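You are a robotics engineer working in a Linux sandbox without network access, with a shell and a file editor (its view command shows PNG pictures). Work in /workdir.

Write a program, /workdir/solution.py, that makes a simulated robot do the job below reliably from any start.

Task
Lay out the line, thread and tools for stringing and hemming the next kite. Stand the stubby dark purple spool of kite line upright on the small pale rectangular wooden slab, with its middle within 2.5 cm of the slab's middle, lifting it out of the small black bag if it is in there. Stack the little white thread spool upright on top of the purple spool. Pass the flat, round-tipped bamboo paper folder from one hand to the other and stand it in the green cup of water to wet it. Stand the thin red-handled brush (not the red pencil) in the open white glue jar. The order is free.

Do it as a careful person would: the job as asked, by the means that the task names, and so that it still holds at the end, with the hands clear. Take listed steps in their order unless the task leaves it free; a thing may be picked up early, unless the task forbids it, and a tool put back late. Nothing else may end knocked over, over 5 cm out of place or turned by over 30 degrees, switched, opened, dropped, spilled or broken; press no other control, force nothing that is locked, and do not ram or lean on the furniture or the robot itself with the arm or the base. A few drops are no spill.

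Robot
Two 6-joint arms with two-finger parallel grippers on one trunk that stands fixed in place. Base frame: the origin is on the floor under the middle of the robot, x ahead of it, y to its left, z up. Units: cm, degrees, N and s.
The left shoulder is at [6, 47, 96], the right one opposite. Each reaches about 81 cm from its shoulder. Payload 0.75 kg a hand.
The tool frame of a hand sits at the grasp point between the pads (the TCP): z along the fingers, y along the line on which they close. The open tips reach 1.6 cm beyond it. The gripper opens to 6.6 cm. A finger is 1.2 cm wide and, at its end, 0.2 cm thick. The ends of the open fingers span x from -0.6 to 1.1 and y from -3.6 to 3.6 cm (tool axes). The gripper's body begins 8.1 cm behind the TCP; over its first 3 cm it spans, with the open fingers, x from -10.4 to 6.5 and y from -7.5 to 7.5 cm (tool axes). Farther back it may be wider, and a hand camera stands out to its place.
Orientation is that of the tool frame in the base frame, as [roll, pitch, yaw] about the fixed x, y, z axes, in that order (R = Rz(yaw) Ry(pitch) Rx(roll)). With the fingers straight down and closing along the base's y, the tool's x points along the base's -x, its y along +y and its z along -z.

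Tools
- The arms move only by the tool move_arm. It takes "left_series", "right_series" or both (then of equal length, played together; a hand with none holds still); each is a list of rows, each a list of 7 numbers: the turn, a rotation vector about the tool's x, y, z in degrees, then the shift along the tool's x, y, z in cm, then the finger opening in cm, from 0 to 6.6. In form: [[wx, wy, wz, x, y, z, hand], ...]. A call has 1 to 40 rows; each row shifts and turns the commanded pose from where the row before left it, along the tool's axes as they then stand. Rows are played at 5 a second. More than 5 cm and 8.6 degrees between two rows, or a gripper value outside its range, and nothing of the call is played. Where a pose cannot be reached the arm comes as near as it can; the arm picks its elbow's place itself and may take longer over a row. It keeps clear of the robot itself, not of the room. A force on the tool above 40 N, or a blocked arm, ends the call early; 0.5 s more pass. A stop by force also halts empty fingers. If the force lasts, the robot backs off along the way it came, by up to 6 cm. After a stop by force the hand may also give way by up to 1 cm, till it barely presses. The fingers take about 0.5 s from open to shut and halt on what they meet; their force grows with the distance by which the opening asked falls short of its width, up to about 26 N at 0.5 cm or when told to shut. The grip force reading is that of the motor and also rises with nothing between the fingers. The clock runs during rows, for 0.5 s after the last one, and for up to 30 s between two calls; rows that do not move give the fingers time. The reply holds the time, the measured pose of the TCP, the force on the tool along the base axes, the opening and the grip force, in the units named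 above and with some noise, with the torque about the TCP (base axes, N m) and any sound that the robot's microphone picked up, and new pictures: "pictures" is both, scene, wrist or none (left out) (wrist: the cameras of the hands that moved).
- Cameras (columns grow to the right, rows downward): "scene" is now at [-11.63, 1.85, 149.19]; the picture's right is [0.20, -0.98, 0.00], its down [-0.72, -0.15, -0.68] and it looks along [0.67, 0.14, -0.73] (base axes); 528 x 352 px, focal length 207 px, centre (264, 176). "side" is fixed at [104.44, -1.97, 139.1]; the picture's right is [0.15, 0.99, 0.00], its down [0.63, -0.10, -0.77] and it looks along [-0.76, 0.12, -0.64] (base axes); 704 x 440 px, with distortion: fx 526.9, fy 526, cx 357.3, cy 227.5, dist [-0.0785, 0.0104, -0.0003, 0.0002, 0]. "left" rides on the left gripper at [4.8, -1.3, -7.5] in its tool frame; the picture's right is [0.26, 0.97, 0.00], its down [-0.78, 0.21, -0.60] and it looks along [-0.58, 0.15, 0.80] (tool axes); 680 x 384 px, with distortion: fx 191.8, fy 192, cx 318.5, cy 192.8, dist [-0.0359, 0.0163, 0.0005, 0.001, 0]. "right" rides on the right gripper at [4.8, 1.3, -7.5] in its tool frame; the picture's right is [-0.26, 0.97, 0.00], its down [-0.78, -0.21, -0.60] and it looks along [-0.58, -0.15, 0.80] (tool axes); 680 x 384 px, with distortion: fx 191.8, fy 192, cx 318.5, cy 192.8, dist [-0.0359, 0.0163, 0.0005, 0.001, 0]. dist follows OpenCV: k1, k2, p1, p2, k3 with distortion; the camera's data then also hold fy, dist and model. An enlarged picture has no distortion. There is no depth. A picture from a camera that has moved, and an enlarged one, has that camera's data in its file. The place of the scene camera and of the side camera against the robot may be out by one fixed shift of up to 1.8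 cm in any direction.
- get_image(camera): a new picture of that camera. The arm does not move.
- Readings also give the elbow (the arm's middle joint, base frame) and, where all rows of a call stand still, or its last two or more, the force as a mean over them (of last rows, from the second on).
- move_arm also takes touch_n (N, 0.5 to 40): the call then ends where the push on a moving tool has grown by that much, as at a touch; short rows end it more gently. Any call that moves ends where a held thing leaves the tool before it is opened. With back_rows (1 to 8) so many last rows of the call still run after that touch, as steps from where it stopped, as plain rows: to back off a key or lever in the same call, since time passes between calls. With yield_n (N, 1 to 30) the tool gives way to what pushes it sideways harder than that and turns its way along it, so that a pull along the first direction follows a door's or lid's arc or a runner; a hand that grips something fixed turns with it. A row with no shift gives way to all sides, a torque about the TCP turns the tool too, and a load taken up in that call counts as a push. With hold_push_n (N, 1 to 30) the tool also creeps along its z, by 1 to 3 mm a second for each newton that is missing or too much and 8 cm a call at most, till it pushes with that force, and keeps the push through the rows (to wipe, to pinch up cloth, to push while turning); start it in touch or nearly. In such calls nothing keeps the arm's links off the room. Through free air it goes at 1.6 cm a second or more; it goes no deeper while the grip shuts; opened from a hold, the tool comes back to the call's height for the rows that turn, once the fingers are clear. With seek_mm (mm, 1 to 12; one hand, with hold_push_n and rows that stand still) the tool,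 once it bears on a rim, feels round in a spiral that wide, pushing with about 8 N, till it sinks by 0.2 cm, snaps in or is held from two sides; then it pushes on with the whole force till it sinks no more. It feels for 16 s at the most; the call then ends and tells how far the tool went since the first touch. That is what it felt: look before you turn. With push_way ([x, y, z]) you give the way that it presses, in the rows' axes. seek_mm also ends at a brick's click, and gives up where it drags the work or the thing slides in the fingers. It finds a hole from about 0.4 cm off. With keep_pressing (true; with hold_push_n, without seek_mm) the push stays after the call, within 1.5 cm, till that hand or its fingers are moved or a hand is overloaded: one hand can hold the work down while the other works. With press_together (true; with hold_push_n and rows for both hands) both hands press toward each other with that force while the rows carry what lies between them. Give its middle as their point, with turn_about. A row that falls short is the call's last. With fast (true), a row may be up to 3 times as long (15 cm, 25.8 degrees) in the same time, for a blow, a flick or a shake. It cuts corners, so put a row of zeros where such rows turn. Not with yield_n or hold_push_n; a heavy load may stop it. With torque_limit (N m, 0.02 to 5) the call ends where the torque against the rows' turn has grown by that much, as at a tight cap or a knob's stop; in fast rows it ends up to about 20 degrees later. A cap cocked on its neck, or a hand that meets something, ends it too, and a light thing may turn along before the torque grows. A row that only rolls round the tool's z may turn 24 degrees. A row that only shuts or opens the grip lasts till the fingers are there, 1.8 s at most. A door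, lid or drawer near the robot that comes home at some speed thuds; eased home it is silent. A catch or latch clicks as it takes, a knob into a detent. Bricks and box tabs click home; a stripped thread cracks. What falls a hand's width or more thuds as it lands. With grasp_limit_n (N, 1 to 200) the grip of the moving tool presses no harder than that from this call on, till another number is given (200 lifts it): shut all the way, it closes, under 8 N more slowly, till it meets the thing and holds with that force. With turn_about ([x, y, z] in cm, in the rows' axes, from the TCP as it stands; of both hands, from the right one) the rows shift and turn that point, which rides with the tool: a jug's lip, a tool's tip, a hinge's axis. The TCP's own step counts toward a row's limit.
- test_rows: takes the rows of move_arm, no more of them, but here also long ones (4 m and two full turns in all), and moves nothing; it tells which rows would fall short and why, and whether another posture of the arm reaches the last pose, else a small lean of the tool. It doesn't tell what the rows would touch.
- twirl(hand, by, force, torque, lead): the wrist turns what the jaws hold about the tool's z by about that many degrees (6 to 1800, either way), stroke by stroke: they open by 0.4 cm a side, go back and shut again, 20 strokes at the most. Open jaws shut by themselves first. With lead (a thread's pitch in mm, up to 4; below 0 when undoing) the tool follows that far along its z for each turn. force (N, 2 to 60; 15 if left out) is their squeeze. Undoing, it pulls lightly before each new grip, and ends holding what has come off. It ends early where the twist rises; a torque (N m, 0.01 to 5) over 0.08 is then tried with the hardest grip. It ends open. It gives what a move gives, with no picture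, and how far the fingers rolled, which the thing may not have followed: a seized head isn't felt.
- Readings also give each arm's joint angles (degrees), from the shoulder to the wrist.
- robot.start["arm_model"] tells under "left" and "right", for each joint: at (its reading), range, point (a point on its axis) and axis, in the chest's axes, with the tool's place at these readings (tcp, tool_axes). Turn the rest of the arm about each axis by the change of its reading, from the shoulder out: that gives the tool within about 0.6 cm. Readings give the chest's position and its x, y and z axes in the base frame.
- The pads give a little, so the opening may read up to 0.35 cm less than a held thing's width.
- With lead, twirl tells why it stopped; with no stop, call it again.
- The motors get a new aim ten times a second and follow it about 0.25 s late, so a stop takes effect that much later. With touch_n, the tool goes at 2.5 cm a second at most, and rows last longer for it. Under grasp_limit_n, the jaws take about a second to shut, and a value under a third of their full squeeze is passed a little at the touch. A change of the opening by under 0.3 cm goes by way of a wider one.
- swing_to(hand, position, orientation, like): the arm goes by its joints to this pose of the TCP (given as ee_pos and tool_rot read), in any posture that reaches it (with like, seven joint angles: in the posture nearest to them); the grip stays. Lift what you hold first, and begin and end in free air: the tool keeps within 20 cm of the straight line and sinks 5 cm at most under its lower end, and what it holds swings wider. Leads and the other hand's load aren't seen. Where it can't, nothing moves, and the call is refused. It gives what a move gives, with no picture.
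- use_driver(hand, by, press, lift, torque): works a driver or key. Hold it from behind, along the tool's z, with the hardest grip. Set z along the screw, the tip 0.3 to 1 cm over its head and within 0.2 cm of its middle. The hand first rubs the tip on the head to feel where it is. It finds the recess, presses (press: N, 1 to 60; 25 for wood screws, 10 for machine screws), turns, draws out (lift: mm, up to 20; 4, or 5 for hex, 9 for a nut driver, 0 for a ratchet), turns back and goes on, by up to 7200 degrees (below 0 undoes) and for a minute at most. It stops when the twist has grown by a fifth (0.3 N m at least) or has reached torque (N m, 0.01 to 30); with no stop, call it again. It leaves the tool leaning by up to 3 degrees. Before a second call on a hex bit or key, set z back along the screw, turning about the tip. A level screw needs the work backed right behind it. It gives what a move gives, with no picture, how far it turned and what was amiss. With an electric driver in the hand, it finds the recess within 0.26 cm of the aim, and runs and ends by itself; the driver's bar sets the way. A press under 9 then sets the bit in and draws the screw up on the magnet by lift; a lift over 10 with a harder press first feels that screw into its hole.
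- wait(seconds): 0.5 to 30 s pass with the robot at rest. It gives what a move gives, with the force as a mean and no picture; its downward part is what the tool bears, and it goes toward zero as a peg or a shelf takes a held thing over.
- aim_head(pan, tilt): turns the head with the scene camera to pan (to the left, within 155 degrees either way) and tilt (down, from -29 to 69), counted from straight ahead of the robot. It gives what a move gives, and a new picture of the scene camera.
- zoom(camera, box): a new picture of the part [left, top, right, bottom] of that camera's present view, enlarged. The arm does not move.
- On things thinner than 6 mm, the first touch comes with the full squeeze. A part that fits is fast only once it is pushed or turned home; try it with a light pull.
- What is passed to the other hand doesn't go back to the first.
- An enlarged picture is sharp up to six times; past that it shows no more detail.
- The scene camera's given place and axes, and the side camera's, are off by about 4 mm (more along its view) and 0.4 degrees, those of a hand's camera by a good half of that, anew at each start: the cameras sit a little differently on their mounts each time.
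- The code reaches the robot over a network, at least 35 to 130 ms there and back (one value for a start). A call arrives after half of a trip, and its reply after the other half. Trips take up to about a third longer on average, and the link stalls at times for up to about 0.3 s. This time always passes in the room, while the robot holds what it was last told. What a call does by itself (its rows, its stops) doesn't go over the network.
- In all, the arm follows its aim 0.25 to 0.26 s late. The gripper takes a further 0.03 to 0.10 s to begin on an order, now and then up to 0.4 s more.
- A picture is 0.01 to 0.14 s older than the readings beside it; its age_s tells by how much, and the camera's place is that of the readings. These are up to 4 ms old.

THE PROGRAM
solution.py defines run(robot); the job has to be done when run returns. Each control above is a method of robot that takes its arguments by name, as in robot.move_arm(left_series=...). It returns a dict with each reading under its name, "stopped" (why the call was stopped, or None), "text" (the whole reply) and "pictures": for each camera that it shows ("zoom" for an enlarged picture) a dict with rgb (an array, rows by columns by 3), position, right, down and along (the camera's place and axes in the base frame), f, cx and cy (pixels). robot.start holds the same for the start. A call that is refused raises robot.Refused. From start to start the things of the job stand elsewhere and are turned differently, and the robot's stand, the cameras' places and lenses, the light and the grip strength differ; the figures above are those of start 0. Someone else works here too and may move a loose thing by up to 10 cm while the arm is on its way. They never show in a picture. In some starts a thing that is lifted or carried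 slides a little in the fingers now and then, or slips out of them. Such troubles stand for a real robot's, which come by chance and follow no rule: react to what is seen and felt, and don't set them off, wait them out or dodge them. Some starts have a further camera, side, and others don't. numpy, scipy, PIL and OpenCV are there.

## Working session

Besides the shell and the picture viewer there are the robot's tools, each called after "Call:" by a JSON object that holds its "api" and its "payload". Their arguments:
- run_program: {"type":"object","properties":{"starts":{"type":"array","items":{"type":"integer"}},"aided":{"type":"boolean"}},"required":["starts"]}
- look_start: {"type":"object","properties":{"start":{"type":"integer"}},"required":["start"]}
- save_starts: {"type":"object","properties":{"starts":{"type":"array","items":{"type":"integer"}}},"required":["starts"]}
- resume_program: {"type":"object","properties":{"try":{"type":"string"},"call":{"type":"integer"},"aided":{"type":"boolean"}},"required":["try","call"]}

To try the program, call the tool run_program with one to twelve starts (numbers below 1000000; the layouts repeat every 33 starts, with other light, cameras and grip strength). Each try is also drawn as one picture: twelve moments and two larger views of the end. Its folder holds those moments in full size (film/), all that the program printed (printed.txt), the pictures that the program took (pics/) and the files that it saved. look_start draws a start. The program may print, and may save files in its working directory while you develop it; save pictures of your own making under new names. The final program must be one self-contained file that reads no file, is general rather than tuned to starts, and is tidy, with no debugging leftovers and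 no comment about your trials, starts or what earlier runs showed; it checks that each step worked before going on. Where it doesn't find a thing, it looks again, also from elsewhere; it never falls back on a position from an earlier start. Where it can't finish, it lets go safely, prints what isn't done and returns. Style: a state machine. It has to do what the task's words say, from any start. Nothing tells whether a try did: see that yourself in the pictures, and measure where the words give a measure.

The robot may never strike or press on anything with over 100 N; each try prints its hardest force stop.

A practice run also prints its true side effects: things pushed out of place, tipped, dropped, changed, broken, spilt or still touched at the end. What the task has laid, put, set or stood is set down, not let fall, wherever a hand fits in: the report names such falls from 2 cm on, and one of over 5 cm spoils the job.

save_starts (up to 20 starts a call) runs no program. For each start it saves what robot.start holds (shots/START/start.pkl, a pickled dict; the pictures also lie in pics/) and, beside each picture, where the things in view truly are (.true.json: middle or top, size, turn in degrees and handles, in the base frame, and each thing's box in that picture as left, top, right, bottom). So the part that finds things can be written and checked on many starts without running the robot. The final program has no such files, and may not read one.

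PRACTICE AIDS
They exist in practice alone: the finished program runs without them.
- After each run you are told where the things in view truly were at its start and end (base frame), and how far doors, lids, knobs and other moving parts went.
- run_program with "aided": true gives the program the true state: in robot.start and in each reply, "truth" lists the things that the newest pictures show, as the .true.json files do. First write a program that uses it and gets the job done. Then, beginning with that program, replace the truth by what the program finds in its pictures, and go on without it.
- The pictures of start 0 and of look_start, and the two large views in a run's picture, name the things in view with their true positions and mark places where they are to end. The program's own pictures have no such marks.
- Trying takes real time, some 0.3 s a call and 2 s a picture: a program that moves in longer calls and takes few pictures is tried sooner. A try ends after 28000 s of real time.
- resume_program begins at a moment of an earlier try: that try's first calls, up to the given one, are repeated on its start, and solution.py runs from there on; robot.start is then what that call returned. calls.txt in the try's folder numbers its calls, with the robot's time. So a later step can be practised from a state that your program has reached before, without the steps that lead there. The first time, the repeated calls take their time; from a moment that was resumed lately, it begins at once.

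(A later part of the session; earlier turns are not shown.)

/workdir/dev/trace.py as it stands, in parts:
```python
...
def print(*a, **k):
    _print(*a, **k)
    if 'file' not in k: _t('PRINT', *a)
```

View /workdir/runs/031_start428/film.png

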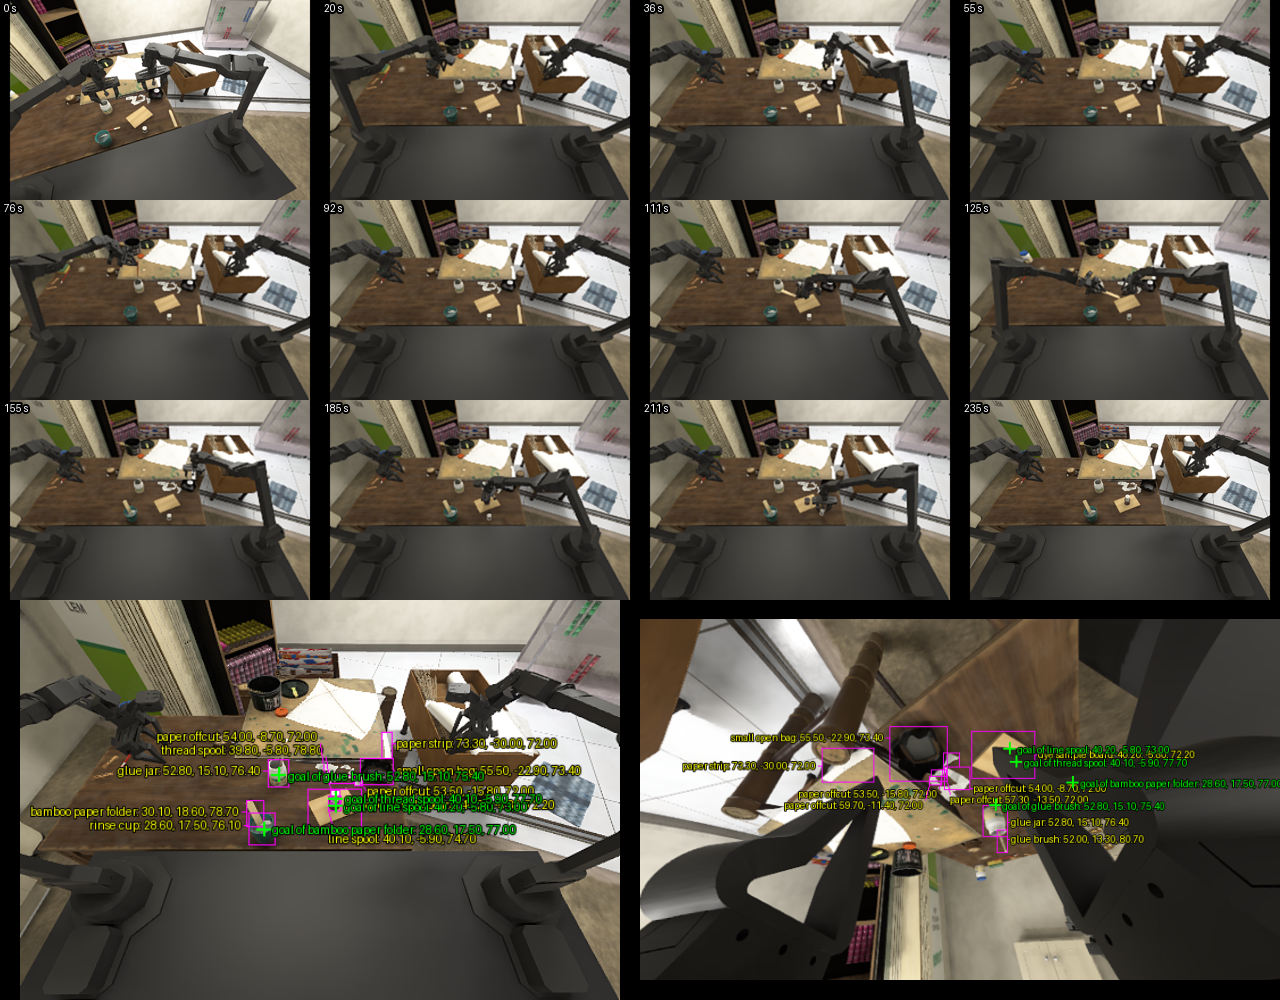

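View /workdir/runs/031_start427/film.png

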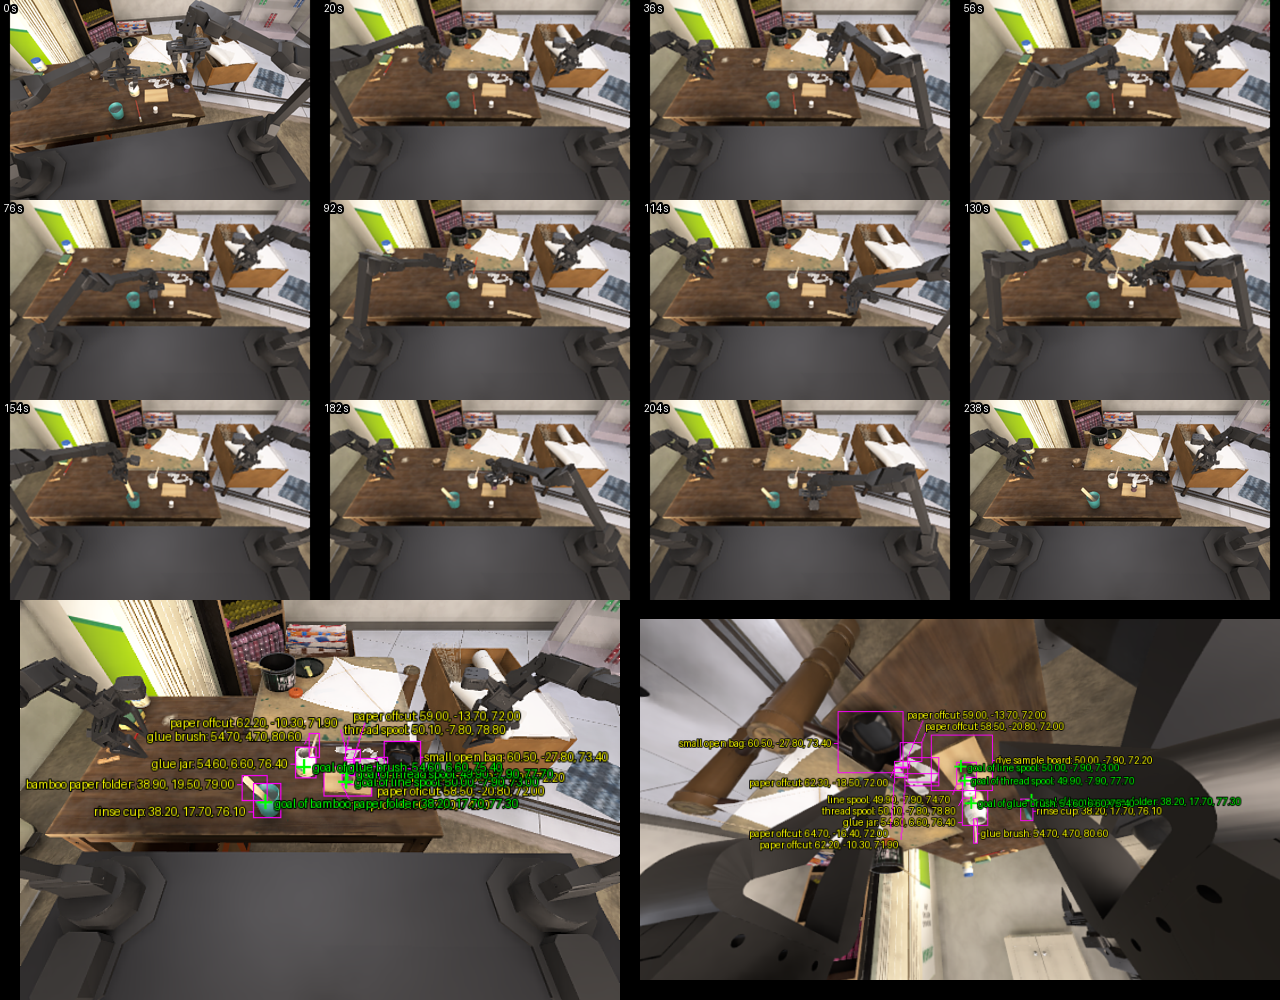

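```bash
cd /workdir; for s in 428 427; do echo == $s; awk '{printf "%s:%s:%s ", $1,$2,substr($4,1,4)}' runs/031_start$s/calls.txt | cut -c1-1900; echo; done; ls runs/031_start428/pics | tr '\n' ' '
```

```text
== 428
1:2.6:swin 2:5.0:swin 3:6.3:aim_ 4:6.3:zoom 5:6.4:zoom 6:6.5:zoom 7:6.6:zoom 8:10.3:get_ 9:10.4:get_ 10:10.6:get_ 11:10.8:get_ 12:11.1:zoom 13:11.2:zoom 14:11.2:zoom 15:11.3:zoom 16:20.0:move 17:20.1:get_ 18:24.6:move 19:24.7:get_ 20:28.8:move 21:32.6:move 22:32.7:get_ 23:35.8:move 24:35.9:get_ 25:39.3:move 26:42.1:move 27:42.1:get_ 28:42.3:zoom 29:44.5:move 30:44.6:get_ 31:44.8:zoom 32:46.8:move 33:47.6:move 34:49.0:move 35:51.2:move 36:52.1:swin 37:54.7:move 38:54.7:get_ 39:55.0:get_ 40:55.2:zoom 41:55.2:zoom 42:55.3:zoom 43:55.4:zoom 44:59.7:move 45:59.8:get_ 46:60.0:zoom 47:62.2:move 48:62.3:get_ 49:62.5:zoom 50:64.5:move 51:65.7:move 52:67.5:move 53:76.2:move 54:76.2:get_ 55:76.5:zoom 56:79.0:move 57:79.1:get_ 58:79.3:zoom 59:82.3:move 60:83.7:move 61:85.8:move 62:91.8:move 63:91.9:get_ 64:92.1:get_ 65:92.3:zoom 66:92.4:zoom 67:92.5:zoom 68:92.6:zoom 69:99.1:move 70:99.1:get_ 71:99.4:zoom 72:101.4:move 73:101.5:get_ 74:101.9:zoom 75:103.6:move 76:104.8:move 77:106.6:move 78:106.7:get_ 79:107.0:zoom 80:111.5:move 81:115.5:move 82:115.5:get_ 83:115.9:zoom 84:117.7:move 85:117.8:get_ 86:118.1:zoom 87:120.5:move 88:121.9:move 89:123.3:move 90:125.5:move 91:131.5:move 92:137.3:move 93:137.4:get_ 94:137.6:zoom 95:140.0:move 96:140.1:get_ 97:140.2:zoom 98:143.1:move 99:144.5:move 100:146.7:move 101:149.3:move 102:149.4:get_ 103:149.5:get_ 104:149.7:zoom 105:149.8:zoom 106:149.8:zoom 107:149.9:zoom 108:155.3:move 109:155.4:get_ 110:155.8:zoom 111:157.5:move 112:157.6:get_ 113:157.9:zoom 114:159.1:move 115:160.7:move 116:162.1:move 117:163.8:move 118:163.9:get_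 119:164.2:zoom 120:166.2:move 121:167.8:move 122:169.2:move 123:171.1:move 124:173.9:move 125:173.9:zoom 126:176.4:move 127:176.4:zoom 128:180.3:move 129:180.4:get_ 130:180.6:zoom 131:182.7:move 132:182.8:get_ 133:183.0:zoom 134:184.9:move 135:186.3:move 136:188.4:move 137:191.6:move 138:191.7:get_ 139:191.9:get_ 1

== 427
1:2.6:swin 2:5.0:swin 3:6.1:aim_ 4:6.2:zoom 5:6.3:zoom 6:6.4:zoom 7:6.5:zoom 8:10.5:get_ 9:10.7:get_ 10:10.8:get_ 11:11.1:get_ 12:11.4:zoom 13:11.4:zoom 14:11.5:zoom 15:11.6:zoom 16:19.8:move 17:19.9:get_ 18:24.5:move 19:24.6:get_ 20:28.9:move 21:32.7:move 22:32.8:get_ 23:35.9:move 24:36.0:get_ 25:40.0:move 26:44.2:move 27:44.3:get_ 28:44.5:zoom 29:46.8:move 30:46.9:get_ 31:47.0:zoom 32:48.8:move 33:50.0:move 34:51.8:move 35:53.9:move 36:54.9:move 37:56.2:move 38:58.4:move 39:59.2:swin 40:63.6:move 41:63.7:get_ 42:63.9:get_ 43:64.2:zoom 44:64.2:zoom 45:64.3:zoom 46:64.4:zoom 47:70.0:move 48:70.0:get_ 49:70.3:zoom 50:72.5:move 51:72.6:get_ 52:72.8:zoom 53:74.8:move 54:76.0:move 55:77.8:move 56:86.4:move 57:89.2:move 58:89.3:get_ 59:89.5:zoom 60:92.0:move 61:92.0:get_ 62:92.4:zoom 63:95.4:move 64:96.6:move 65:98.8:move 66:105.2:move 67:105.2:get_ 68:105.4:get_ 69:105.6:zoom 70:105.7:zoom 71:105.8:zoom 72:105.9:zoom 73:113.9:move 74:114.0:get_ 75:114.2:zoom 76:116.8:move 77:116.9:get_ 78:117.2:zoom 79:119.2:move 80:120.4:move 81:122.2:move 82:122.2:get_ 83:122.5:zoom 84:126.1:move 85:130.1:move 86:130.2:get_ 87:130.4:zoom 88:132.2:move 89:132.3:get_ 90:132.5:zoom 91:134.9:move 92:136.6:move 93:138.3:move 94:140.5:move 95:146.6:move 96:151.6:move 97:151.7:get_ 98:151.9:zoom 99:154.1:move 100:154.2:get_ 101:154.4:zoom 102:157.3:move 103:158.7:move 104:160.9:move 105:163.5:move 106:163.6:get_ 107:163.8:get_ 108:163.9:zoom 109:164.0:zoom 110:164.1:zoom 111:164.2:zoom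 112:168.8:move 113:168.9:get_ 114:169.1:zoom 115:170.9:move 116:171.0:get_ 117:171.3:zoom 118:173.2:move 119:174.8:move 120:176.5:move 121:178.3:move 122:182.1:move 123:182.2:get_ 124:182.4:zoom 125:184.6:move 126:184.6:get_ 127:184.8:zoom 128:186.5:move 129:188.1:move 130:190.2:move 131:193.4:move 132:193.5:get_ 133:193.7:get_ 134:194.0:zoom 135:194.0:zoom 136:194.1:zoom 137:194.2:zoom 138:201.4:move 139:201.5:

000_left.json 000_left.png 000_right.json 000_right.png 000_scene.json 000_scene.png 000_side.json 000_side.png 003_scene.json 003_scene.png 004_zoom.json 004_zoom.png 005_zoom.json 005_zoom.png 006_zoom.json 006_zoom.png 007_zoom.json 007_zoom.png 008_left.json 008_left.png 009_right.json 009_right.png 010_left.json 010_left.png 011_right.json 011_right.png 012_zoom.json 012_zoom.png 013_zoom.json 013_zoom.png 014_zoom.json 014_zoom.png 015_zoom.json 015_zoom.png 019_left.json 019_left.png 021_left.json 021_left.png 025_right.json 025_right.png 028_right.json 028_right.png 032_left.json 032_left.png 033_zoom.json 033_zoom.png 035_left.json 035_left.png 036_zoom.json 036_zoom.png 045_left.json 045_left.png 046_right.json 046_right.png 047_zoom.json 047_zoom.png 048_zoom.json 048_zoom.png 049_zoom.json 049_zoom.png 050_zoom.json 050_zoom.png 053_left.json 053_left.png 054_zoom.json 054_zoom.png 056_left.json 056_left.png 057_zoom.json 057_zoom.png 064_left.json 064_left.png 065_zoom.json 065_zoom.png 067_left.json 067_left.png 068_zoom.json 068_zoom.png 075_left.json 075_left.png 076_right.json 076_right.png 077_zoom.json 077_zoom.png 078_zoom.json 078_zoom.png 079_zoom.json 079_zoom.png 080_zoom.json 080_zoom.png 083_right.json 083_right.png 084_zoom.json 084_zoom.png 086_right.json 086_right.png 087_zoom.json 087_zoom.png 092_right.json 092_right.png 093_zoom.json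 093_zoom.png 097_left.json 097_left.png 098_zoom.json 098_zoom.png 101_left.json 101_left.png 102_zoom.json 102_zoom.png 111_left.json 111_left.png 112_zoom.json 112_zoom.png 114_left.json 114_left.png 115_zoom.json 115_zoom.png 121_left.json 121_left.png 122_right.json 122_right.png 123_zoom.json 123_zoom.png 124_zoom.json 124_zoom.png 125_zoom.json 125_zoom.png 126_zoom.json 126_zoom.png 129_right.json 129_right.png 130_zoom.json 130_zoom.png 132_right.json 132_right.png 133_zoom.json 133_zoom.png 139_right.json 139_right.png 140_zoom.json 140_zoom.png 147_zoom.json 147_zoom.png 149_zoom.json 149_zoom.png 151_right.json 151_right.png 152_zoom.json 152_zoom.png 154_right.json 154_right.png 155_zoom.json 155_zoom.png 161_left.json 161_left.png 162_right.json 162_right.png 163_zoom.json 163_zoom.png 164_zoom.json 164_zoom.png 165_zoom.json 165_zoom.png 166_zoom.json 166_zoom.png 169_right.json 169_right.png 170_zoom.json 170_zoom.png 172_right.json 172_right.png 173_zoom.json 173_zoom.png 175_right.json 175_right.png 176_zoom.json 176_zoom.png 178_right.json 178_right.png 179_zoom.json 179_zoom.png 186_right.json 186_right.png 187_zoom.json 187_zoom.png 190_right.json 190_right.png 191_zoom.json 191_zoom.png 197_left.json 197_left.png 198_right.json 198_right.png 199_zoom.json 199_zoom.png 200_zoom.json 200_zoom.png 201_zoom.json 201_zoom.png 202_zoom.json 202_zoom.png 
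```

```bash
cd /workdir && cat > solution.py <<'EOF'
import numpy as np
def run(robot):
    r = robot.start
    print(r['text'][:700])
    for t in r.get('truth', []):
        if t.get('name') in ('glue brush','rinse cup'): print(t)
    robot.get_image(camera='left')
    robot.zoom(camera='scene', box=[190,150,280,210])
    try: robot.zoom(camera='side', box=[300,150,460,250])
    except Exception as e: print(e)
    r = robot.move_arm(left_series=[[0,0,0,0,0,0,0]]*2, pictures='wrist')
    print(r['text'][:900])
EOF
python - <<'EOF'
from PIL import Image
d='/workdir/runs/031_start428/pics/'
a=[Image.open(d+n).convert('RGB') for n in ('035_left.png','036_zoom.png','056_left.png','057_zoom.png')]
W=Image.new('RGB',(680+580,768))
for i,im in enumerate(a):
    im=im.resize((int(im.width*384/im.height),384)); W.paste(im,((i%2)*680,(i//2)*384))
W.save('/tmp/m428.png')
EOF
```

```text
(no output)
```

Call:
{"api": "resume_program", "payload": {"try": "031_start428", "call": 32, "aided": true}}

```text
start 428: the program ran to its end; ended at 48 s after 4 calls; force stops 0; side effects: glue brush is still touched; picture: runs/032_start428/film.png
truly, at the start (base frame, cm): line spool middle [57.7, -24.2, 73.8], turned 89.0 degrees; dye sample board middle [40.2, -5.8, 72.2], turned 24.0 degrees; thread spool middle [28.2, -6.7, 73.9], turned 111.0 degrees; bamboo paper folder middle [31.6, -27.7, 72.1], turned -4.0 degrees; rinse cup middle [28.6, 17.5, 76.1], turned 79.0 degrees; glue brush middle [36.2, 17.1, 72.1], turned -92.0 degrees; glue jar middle [52.8, 15.1, 76.4], turned -167.0 degrees; paper offcut middle [53.5, -15.8, 72.0], its own corners [[49.9, -14.4, 71.8], [51.0, -17.0, 71.8], [54.4, -17.3, 72.1], [56.8, -14.5, 71.8]], 100% lying open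; paper offcut middle [54.0, -8.7, 72.0], its own corners [[51.8, -4.8, 71.8], [52.8, -10.0, 72.2], [55.7, -13.0, 71.8], [54.9, -2.6, 71.8]], 100% lying open; small open bag middle [55.5, -22.8, 73.4]; paper offcut middle [57.2, -5.3, 71.9], its own corners [[55.0, -2.3, 71.8], [51.9, -4.6, 71.8], [60.8, -8.6, 71.8], [60.5, -5.3, 71.8]], 100% lying open; paper offcut middle [60.2, -2.0, 71.9], its own corners [[58.2, -0.7, 72.3], [58.5, -4.4, 71.9], [61.7, -5.5, 71.8], [61.8, 0.4, 71.8]], 100% lying open; paper offcut middle [57.3, -13.5, 72.0], its own corners [[55.2, -12.7, 71.9], [55.7, -13.7, 71.9], [59.5, -15.0, 71.8], [58.1, -12.8, 71.8]], 100% lying open; paper offcut middle [59.7, -11.4, 72.0], its own corners [[59.2, -8.9, 71.8], [58.3, -13.0, 71.8], [60.8, -12.3, 72.0], [60.9, -10.3, 71.8]], 100% lying open
truly, at the end (base frame, cm): line spool middle [57.7, -24.2, 73.8], turned 89.0 degrees; dye sample board middle [40.2, -5.8, 72.2], turned 24.0 degrees; thread spool middle [28.2, -6.7, 73.9], turned 111.0 degrees; bamboo paper folder middle [31.6, -27.7, 72.1], turned -4.0 degrees; rinse cup middle [28.6, 17.5, 76.1], turned 79.0 degrees; glue brush middle [36.6, 17.1, 72.2], turned -91.0 degrees; glue jar middle [52.8, 15.1, 76.4], turned -167.0 degrees; small open bag middle [55.5, -22.8, 73.4]; paper offcut middle [60.2, -2.0, 71.9], its own corners [[58.2, -0.7, 72.3], [58.5, -4.4, 71.9], [61.7, -5.5, 71.8], [61.8, 0.4, 71.8]], 100% lying open; paper offcut middle [57.2, -5.3, 71.9], its own corners [[55.0, -2.3, 71.8], [51.9, -4.6, 71.8], [60.8, -8.6, 71.8], [60.5, -5.3, 71.8]], 100% lying open; paper offcut middle [54.0, -8.7, 72.0], its own corners [[51.8, -4.8, 71.8], [52.8, -10.0, 72.2], [55.7, -13.0, 71.8], [54.9, -2.6, 71.8]], 100% lying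 open; paper offcut middle [53.5, -15.8, 72.0], its own corners [[49.9, -14.4, 71.8], [51.0, -17.0, 71.8], [54.4, -17.3, 72.1], [56.8, -14.5, 71.8]], 100% lying open; paper offcut middle [57.3, -13.5, 72.0], its own corners [[55.2, -12.7, 71.9], [55.7, -13.7, 71.9], [59.5, -15.0, 71.8], [58.1, -12.8, 71.8]], 100% lying open; paper scrap middle [76.3, 13.3, 72.1], its own corners [[75.0, 13.7, 72.0], [76.5, 12.0, 72.0], [77.4, 12.6, 72.0], [76.2, 14.7, 72.0]], 100% lying open; paper offcut middle [59.7, -11.4, 72.0], its own corners [[59.2, -8.9, 71.8], [58.3, -13.0, 71.8], [60.8, -12.3, 72.0], [60.9, -10.3, 71.8]], 100% lying open; paper strip middle [73.3, -30.0, 72.0], its own corners [[64.8, -28.2, 72.0], [65.1, -30.7, 72.0], [82.0, -31.1, 72.0], [81.3, -29.0, 72.0]], 100% lying open
clock: 46.8
left_ee_pos: [36.75, 22.41, 74.06]
left_tool_rot: [177.8, 42.3, 82.8]
left_ft_force: [-8.4, 6.1, 11.0]
left_wrist_torque: [-0.22, 0.25, -0.32]
left_gripper_width: 2.35
left_gripper_force: 2.0
left_joint angles: [19.4, 36.1, 0.0, 122.2, 80.9, 41.1, -149.8]
left_elbow: [27.2, 39.49, 116.69]
right_ee_pos: [43.1, -37.63, 100.45]
right_tool_rot: [178.7, 23.4, -112.2]
right_ft_force: [9.7, 1.1, -0.8]
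right_wrist_torque: [-0.09, 0.15, 0.05]
right_gripper_width: 6.6
right_gripper_force: 0.1
right_joint angles: [3.1, -0.9, 0.0, 105.0, 23.4, 68.4, -72.3]
right_elbow: [11.51, -46.69, 126.09]
left joints allow a turn about the tool's z of: [20.0, -320.0]
chest position: [-0.0, 0.0, 96.01]
ch
{'name': 'rinse cup', 'centre': [28.6, 17.5, 76.1], 'size': [7.8, 7.6, 8.5], 'yaw': 79.0, 'tilt': 0, 'foot_top_z': [71.8, 80.3]}
{'name': 'glue brush', 'centre': [36.2, 17.1, 72.1], 'size': [17.3, 1.3, 0.7], 'yaw': -92.0, 'tilt': 0, 'foot_top_z': [71.8, 72.5]}
clock: 48.2
left_ee_pos: [36.88, 22.3, 74.06]
left_tool_rot: [177.7, 42.3, 82.8]
left_ft_force: [-4.7, 2.8, 9.5]
left_mean force: [-7.04, 4.26, 9.98]
left_wrist_torque: [-0.21, 0.22, -0.22]
left_gripper_width: 0.55
left_gripper_force: 32.1
left_joint angles: [19.6, 36.2, 0.0, 122.0, 80.9, 41.0, -149.6]
left_elbow: [27.21, 39.4, 116.69]
right_ee_pos: [43.09, -37.63, 100.47]
right_tool_rot: [178.7, 23.4, -112.2]
right_ft_force: [8.9, 0.7, 0.3]
right_mean force: [9.71, 0.94, -0.01]
right_wrist_torque: [-0.07, 0.11, 0.01]
right_gripper_width: 6.6
right_gripper_force: 0.2
right_joint angles: [3.1, -0.9, 0.0, 105.0, 23.4, 68.4, -72.3]
right_elbow: [11.51, -46.69, 126.09]
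left joints allow a turn about the tool's z of: [20.0, -320.0]
chest position: [-0.0, 0.0, 96.01]
chest axes: [[1.0, 0.0, 0.0001], [0.0, 1.0, 0.0], [-0.0001, 0.0, 1.0]]
head pan, tilt: [-0.1, 54.1]
```

```bash
cd /workdir && cp keep/final_030.py solution.py && md5sum solution.py && ls runs | tail -2
```

```text
7c1f292f4ca2b3c82b0a92de3b9e7823  solution.py
031_start428
032_start428
```

View /tmp/m428.png

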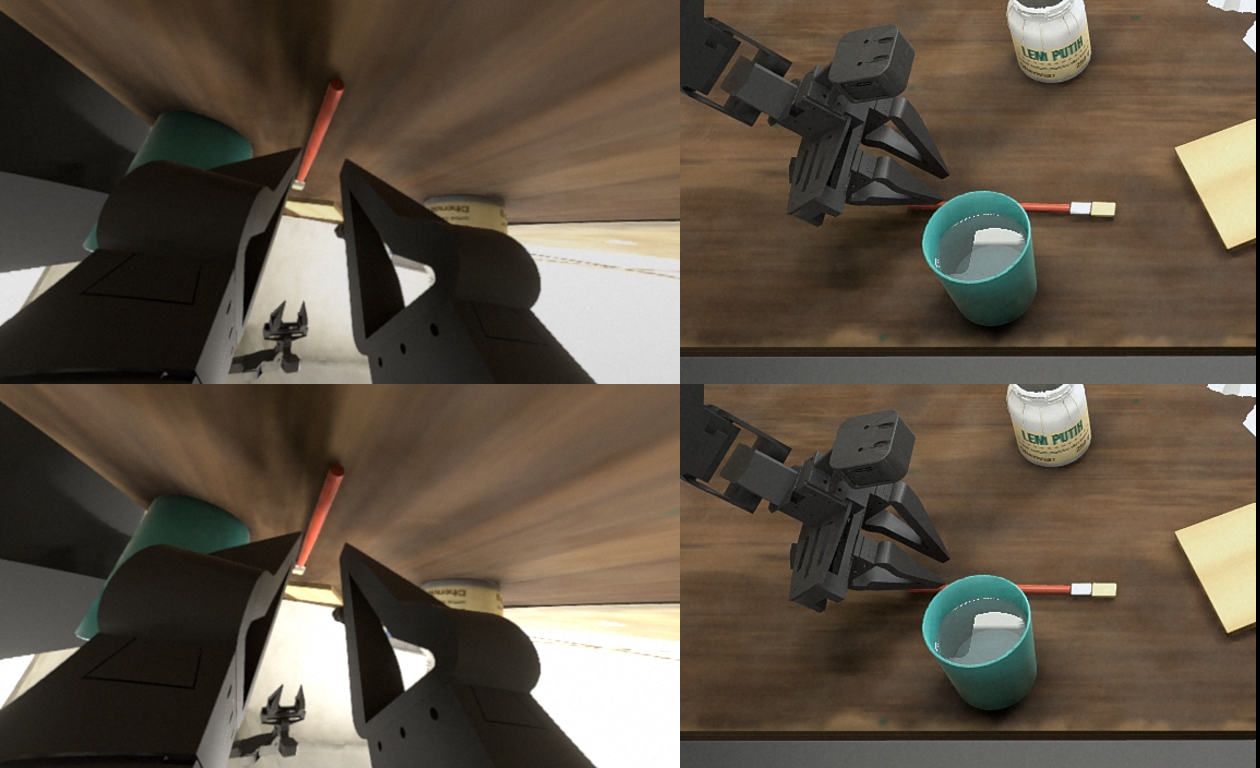

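```bash
cd /workdir && cat > solution.py <<'EOF'
def run(robot):
    r = robot.start
    print(r['stopped']); print(r['text'][:520])
    robot.aim_head(pan=150.0, tilt=-25.0)
EOF
```

```text
(no output)
```

Call:
{"api": "resume_program", "payload": {"try": "031_start428", "call": 33, "aided": true}}

```text
start 428: the program ran to its end; ended at 50 s after 1 calls; force stops 1, the hardest at 40 N; side effects: glue brush is still touched; picture: runs/033_start428/film.png
truly, at the start (base frame, cm): line spool middle [57.7, -24.2, 73.8], turned 89.0 degrees; dye sample board middle [40.2, -5.8, 72.2], turned 24.0 degrees; thread spool middle [28.2, -6.7, 73.9], turned 111.0 degrees; bamboo paper folder middle [31.6, -27.7, 72.1], turned -4.0 degrees; rinse cup middle [28.6, 17.5, 76.1], turned 79.0 degrees; glue brush middle [36.2, 17.1, 72.1], turned -92.0 degrees; glue jar middle [52.8, 15.1, 76.4], turned -167.0 degrees; paper offcut middle [53.5, -15.8, 72.0], its own corners [[49.9, -14.4, 71.8], [51.0, -17.0, 71.8], [54.4, -17.3, 72.1], [56.8, -14.5, 71.8]], 100% lying open; paper offcut middle [54.0, -8.7, 72.0], its own corners [[51.8, -4.8, 71.8], [52.8, -10.0, 72.2], [55.7, -13.0, 71.8], [54.9, -2.6, 71.8]], 100% lying open; small open bag middle [55.5, -22.8, 73.4]; paper offcut middle [57.2, -5.3, 71.9], its own corners [[55.0, -2.3, 71.8], [51.9, -4.6, 71.8], [60.8, -8.6, 71.8], [60.5, -5.3, 71.8]], 100% lying open; paper offcut middle [60.2, -2.0, 71.9], its own corners [[58.2, -0.7, 72.3], [58.5, -4.4, 71.9], [61.7, -5.5, 71.8], [61.8, 0.4, 71.8]], 100% lying open; paper offcut middle [57.3, -13.5, 72.0], its own corners [[55.2, -12.7, 71.9], [55.7, -13.7, 71.9], [59.5, -15.0, 71.8], [58.1, -12.8, 71.8]], 100% lying open; paper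 offcut middle [59.7, -11.4, 72.0], its own corners [[59.2, -8.9, 71.8], [58.3, -13.0, 71.8], [60.8, -12.3, 72.0], [60.9, -10.3, 71.8]], 100% lying open
truly, at the end (base frame, cm): line spool middle [57.7, -24.2, 73.8], turned 89.0 degrees; dye sample board middle [40.2, -5.8, 72.2], turned 24.0 degrees; thread spool middle [28.2, -6.7, 73.9], turned 111.0 degrees; bamboo paper folder middle [31.6, -27.7, 72.1], turned -4.0 degrees; rinse cup middle [28.6, 17.5, 76.1], turned 79.0 degrees; glue brush middle [36.3, 17.1, 72.1], turned -91.0 degrees; glue jar middle [52.8, 15.1, 76.4], turned -167.0 degrees; small open bag middle [55.5, -22.8, 73.4]; paper offcut middle [60.2, -2.0, 71.9], its own corners [[58.2, -0.7, 72.3], [58.5, -4.4, 71.9], [61.7, -5.5, 71.8], [61.8, 0.4, 71.8]], 100% lying open; paper offcut middle [57.2, -5.3, 71.9], its own corners [[55.0, -2.3, 71.8], [51.9, -4.6, 71.8], [60.8, -8.6, 71.8], [60.5, -5.3, 71.8]], 100% lying open; paper offcut middle [54.0, -8.7, 72.0], its own corners [[51.8, -4.8, 71.8], [52.8, -10.0, 72.2], [55.7, -13.0, 71.8], [54.9, -2.6, 71.8]], 100% lying open; paper offcut middle [53.5, -15.8, 72.0], its own corners [[49.9, -14.4, 71.8], [51.0, -17.0, 71.8], [54.4, -17.3, 72.1], [56.8, -14.5, 71.8]], 100% lying open; paper offcut middle [57.3, -13.5, 72.0], its own corners [[55.2, -12.7, 71.9], [55.7, -13.7, 71.9], [59.5, -15.0, 71.8], [58.1, -12.8, 71.8]], 100% lying open; paper scrap middle [76.3, 13.3, 72.1], its own corners [[75.0, 13.7, 72.0], [76.5, 12.0, 72.0], [77.4, 12.6, 72.0], [76.2, 14.7, 72.0]], 100% lying open; paper offcut middle [59.7, -11.4, 72.0], its own corners [[59.2, -8.9, 71.8], [58.3, -13.0, 71.8], [60.8, -12.3, 72.0], [60.9, -10.3, 71.8]], 100% lying open; paper strip middle [73.3, -30.0, 72.0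], its own corners [[64.8, -28.2, 72.0], [65.1, -30.7, 72.0], [82.0, -31.1, 72.0], [81.3, -29.0, 72.0]], 100% lying open
stopped in row 1 (left hand): the force on the tool passed its limit at 40 N (the readings are from after the stop); the commanded pose is now the measured one
clock: 47.6
left_ee_pos: [36.66, 22.32, 74.06]
left_tool_rot: [178.1, 42.4, 83.2]
left_ft_force: [-0.3, -0.8, 0.1]
left_mean force: [-10.96, 7.9, 13.59]
left_wrist_torque: [0.33, -0.17, 0.24]
left_gripper_width: 0.69
left_gripper_force: 0.1
left_joint angles: [19.6, 36.1, 0.0, 122.3, 81.0, 41.1, -149.5]
left_elbow: [27.21, 39.5, 116.7]
right_ee_pos: [43.06, -37.64, 100.46]
right_tool_rot: [178.7, 23.3, -112.2]
right_ft_force: [-2.2, 0.3, -1.5]
right_mean force: [10.13, 1.42, 0.11]
right_wrist_torque: [0.06, -0.1, -
```

```bash
cd /workdir && cp keep/final_030.py solution.py && md5sum solution.py && ls runs/032_start428/pics && python - <<'EOF'
from PIL import Image
import glob
f=sorted(glob.glob('/workdir/runs/032_start428/pics/*.png'))[-4:]
print(f)
W=Image.new('RGB',(680+680,768))
for i,n in enumerate(f):
    im=Image.open(n).convert('RGB'); im=im.resize((int(im.width*384/im.height),384)); W.paste(im,((i%2)*680,(i//2)*384))
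W.save('/tmp/m428b.png')
EOF
```

```text
7c1f292f4ca2b3c82b0a92de3b9e7823  solution.py
040_left.json
040_left.png
041_zoom.json
041_zoom.png
042_zoom.json
042_zoom.png
043_left.json
043_left.png
['/workdir/runs/032_start428/pics/040_left.png', '/workdir/runs/032_start428/pics/041_zoom.png', '/workdir/runs/032_start428/pics/042_zoom.png', '/workdir/runs/032_start428/pics/043_left.png']
```

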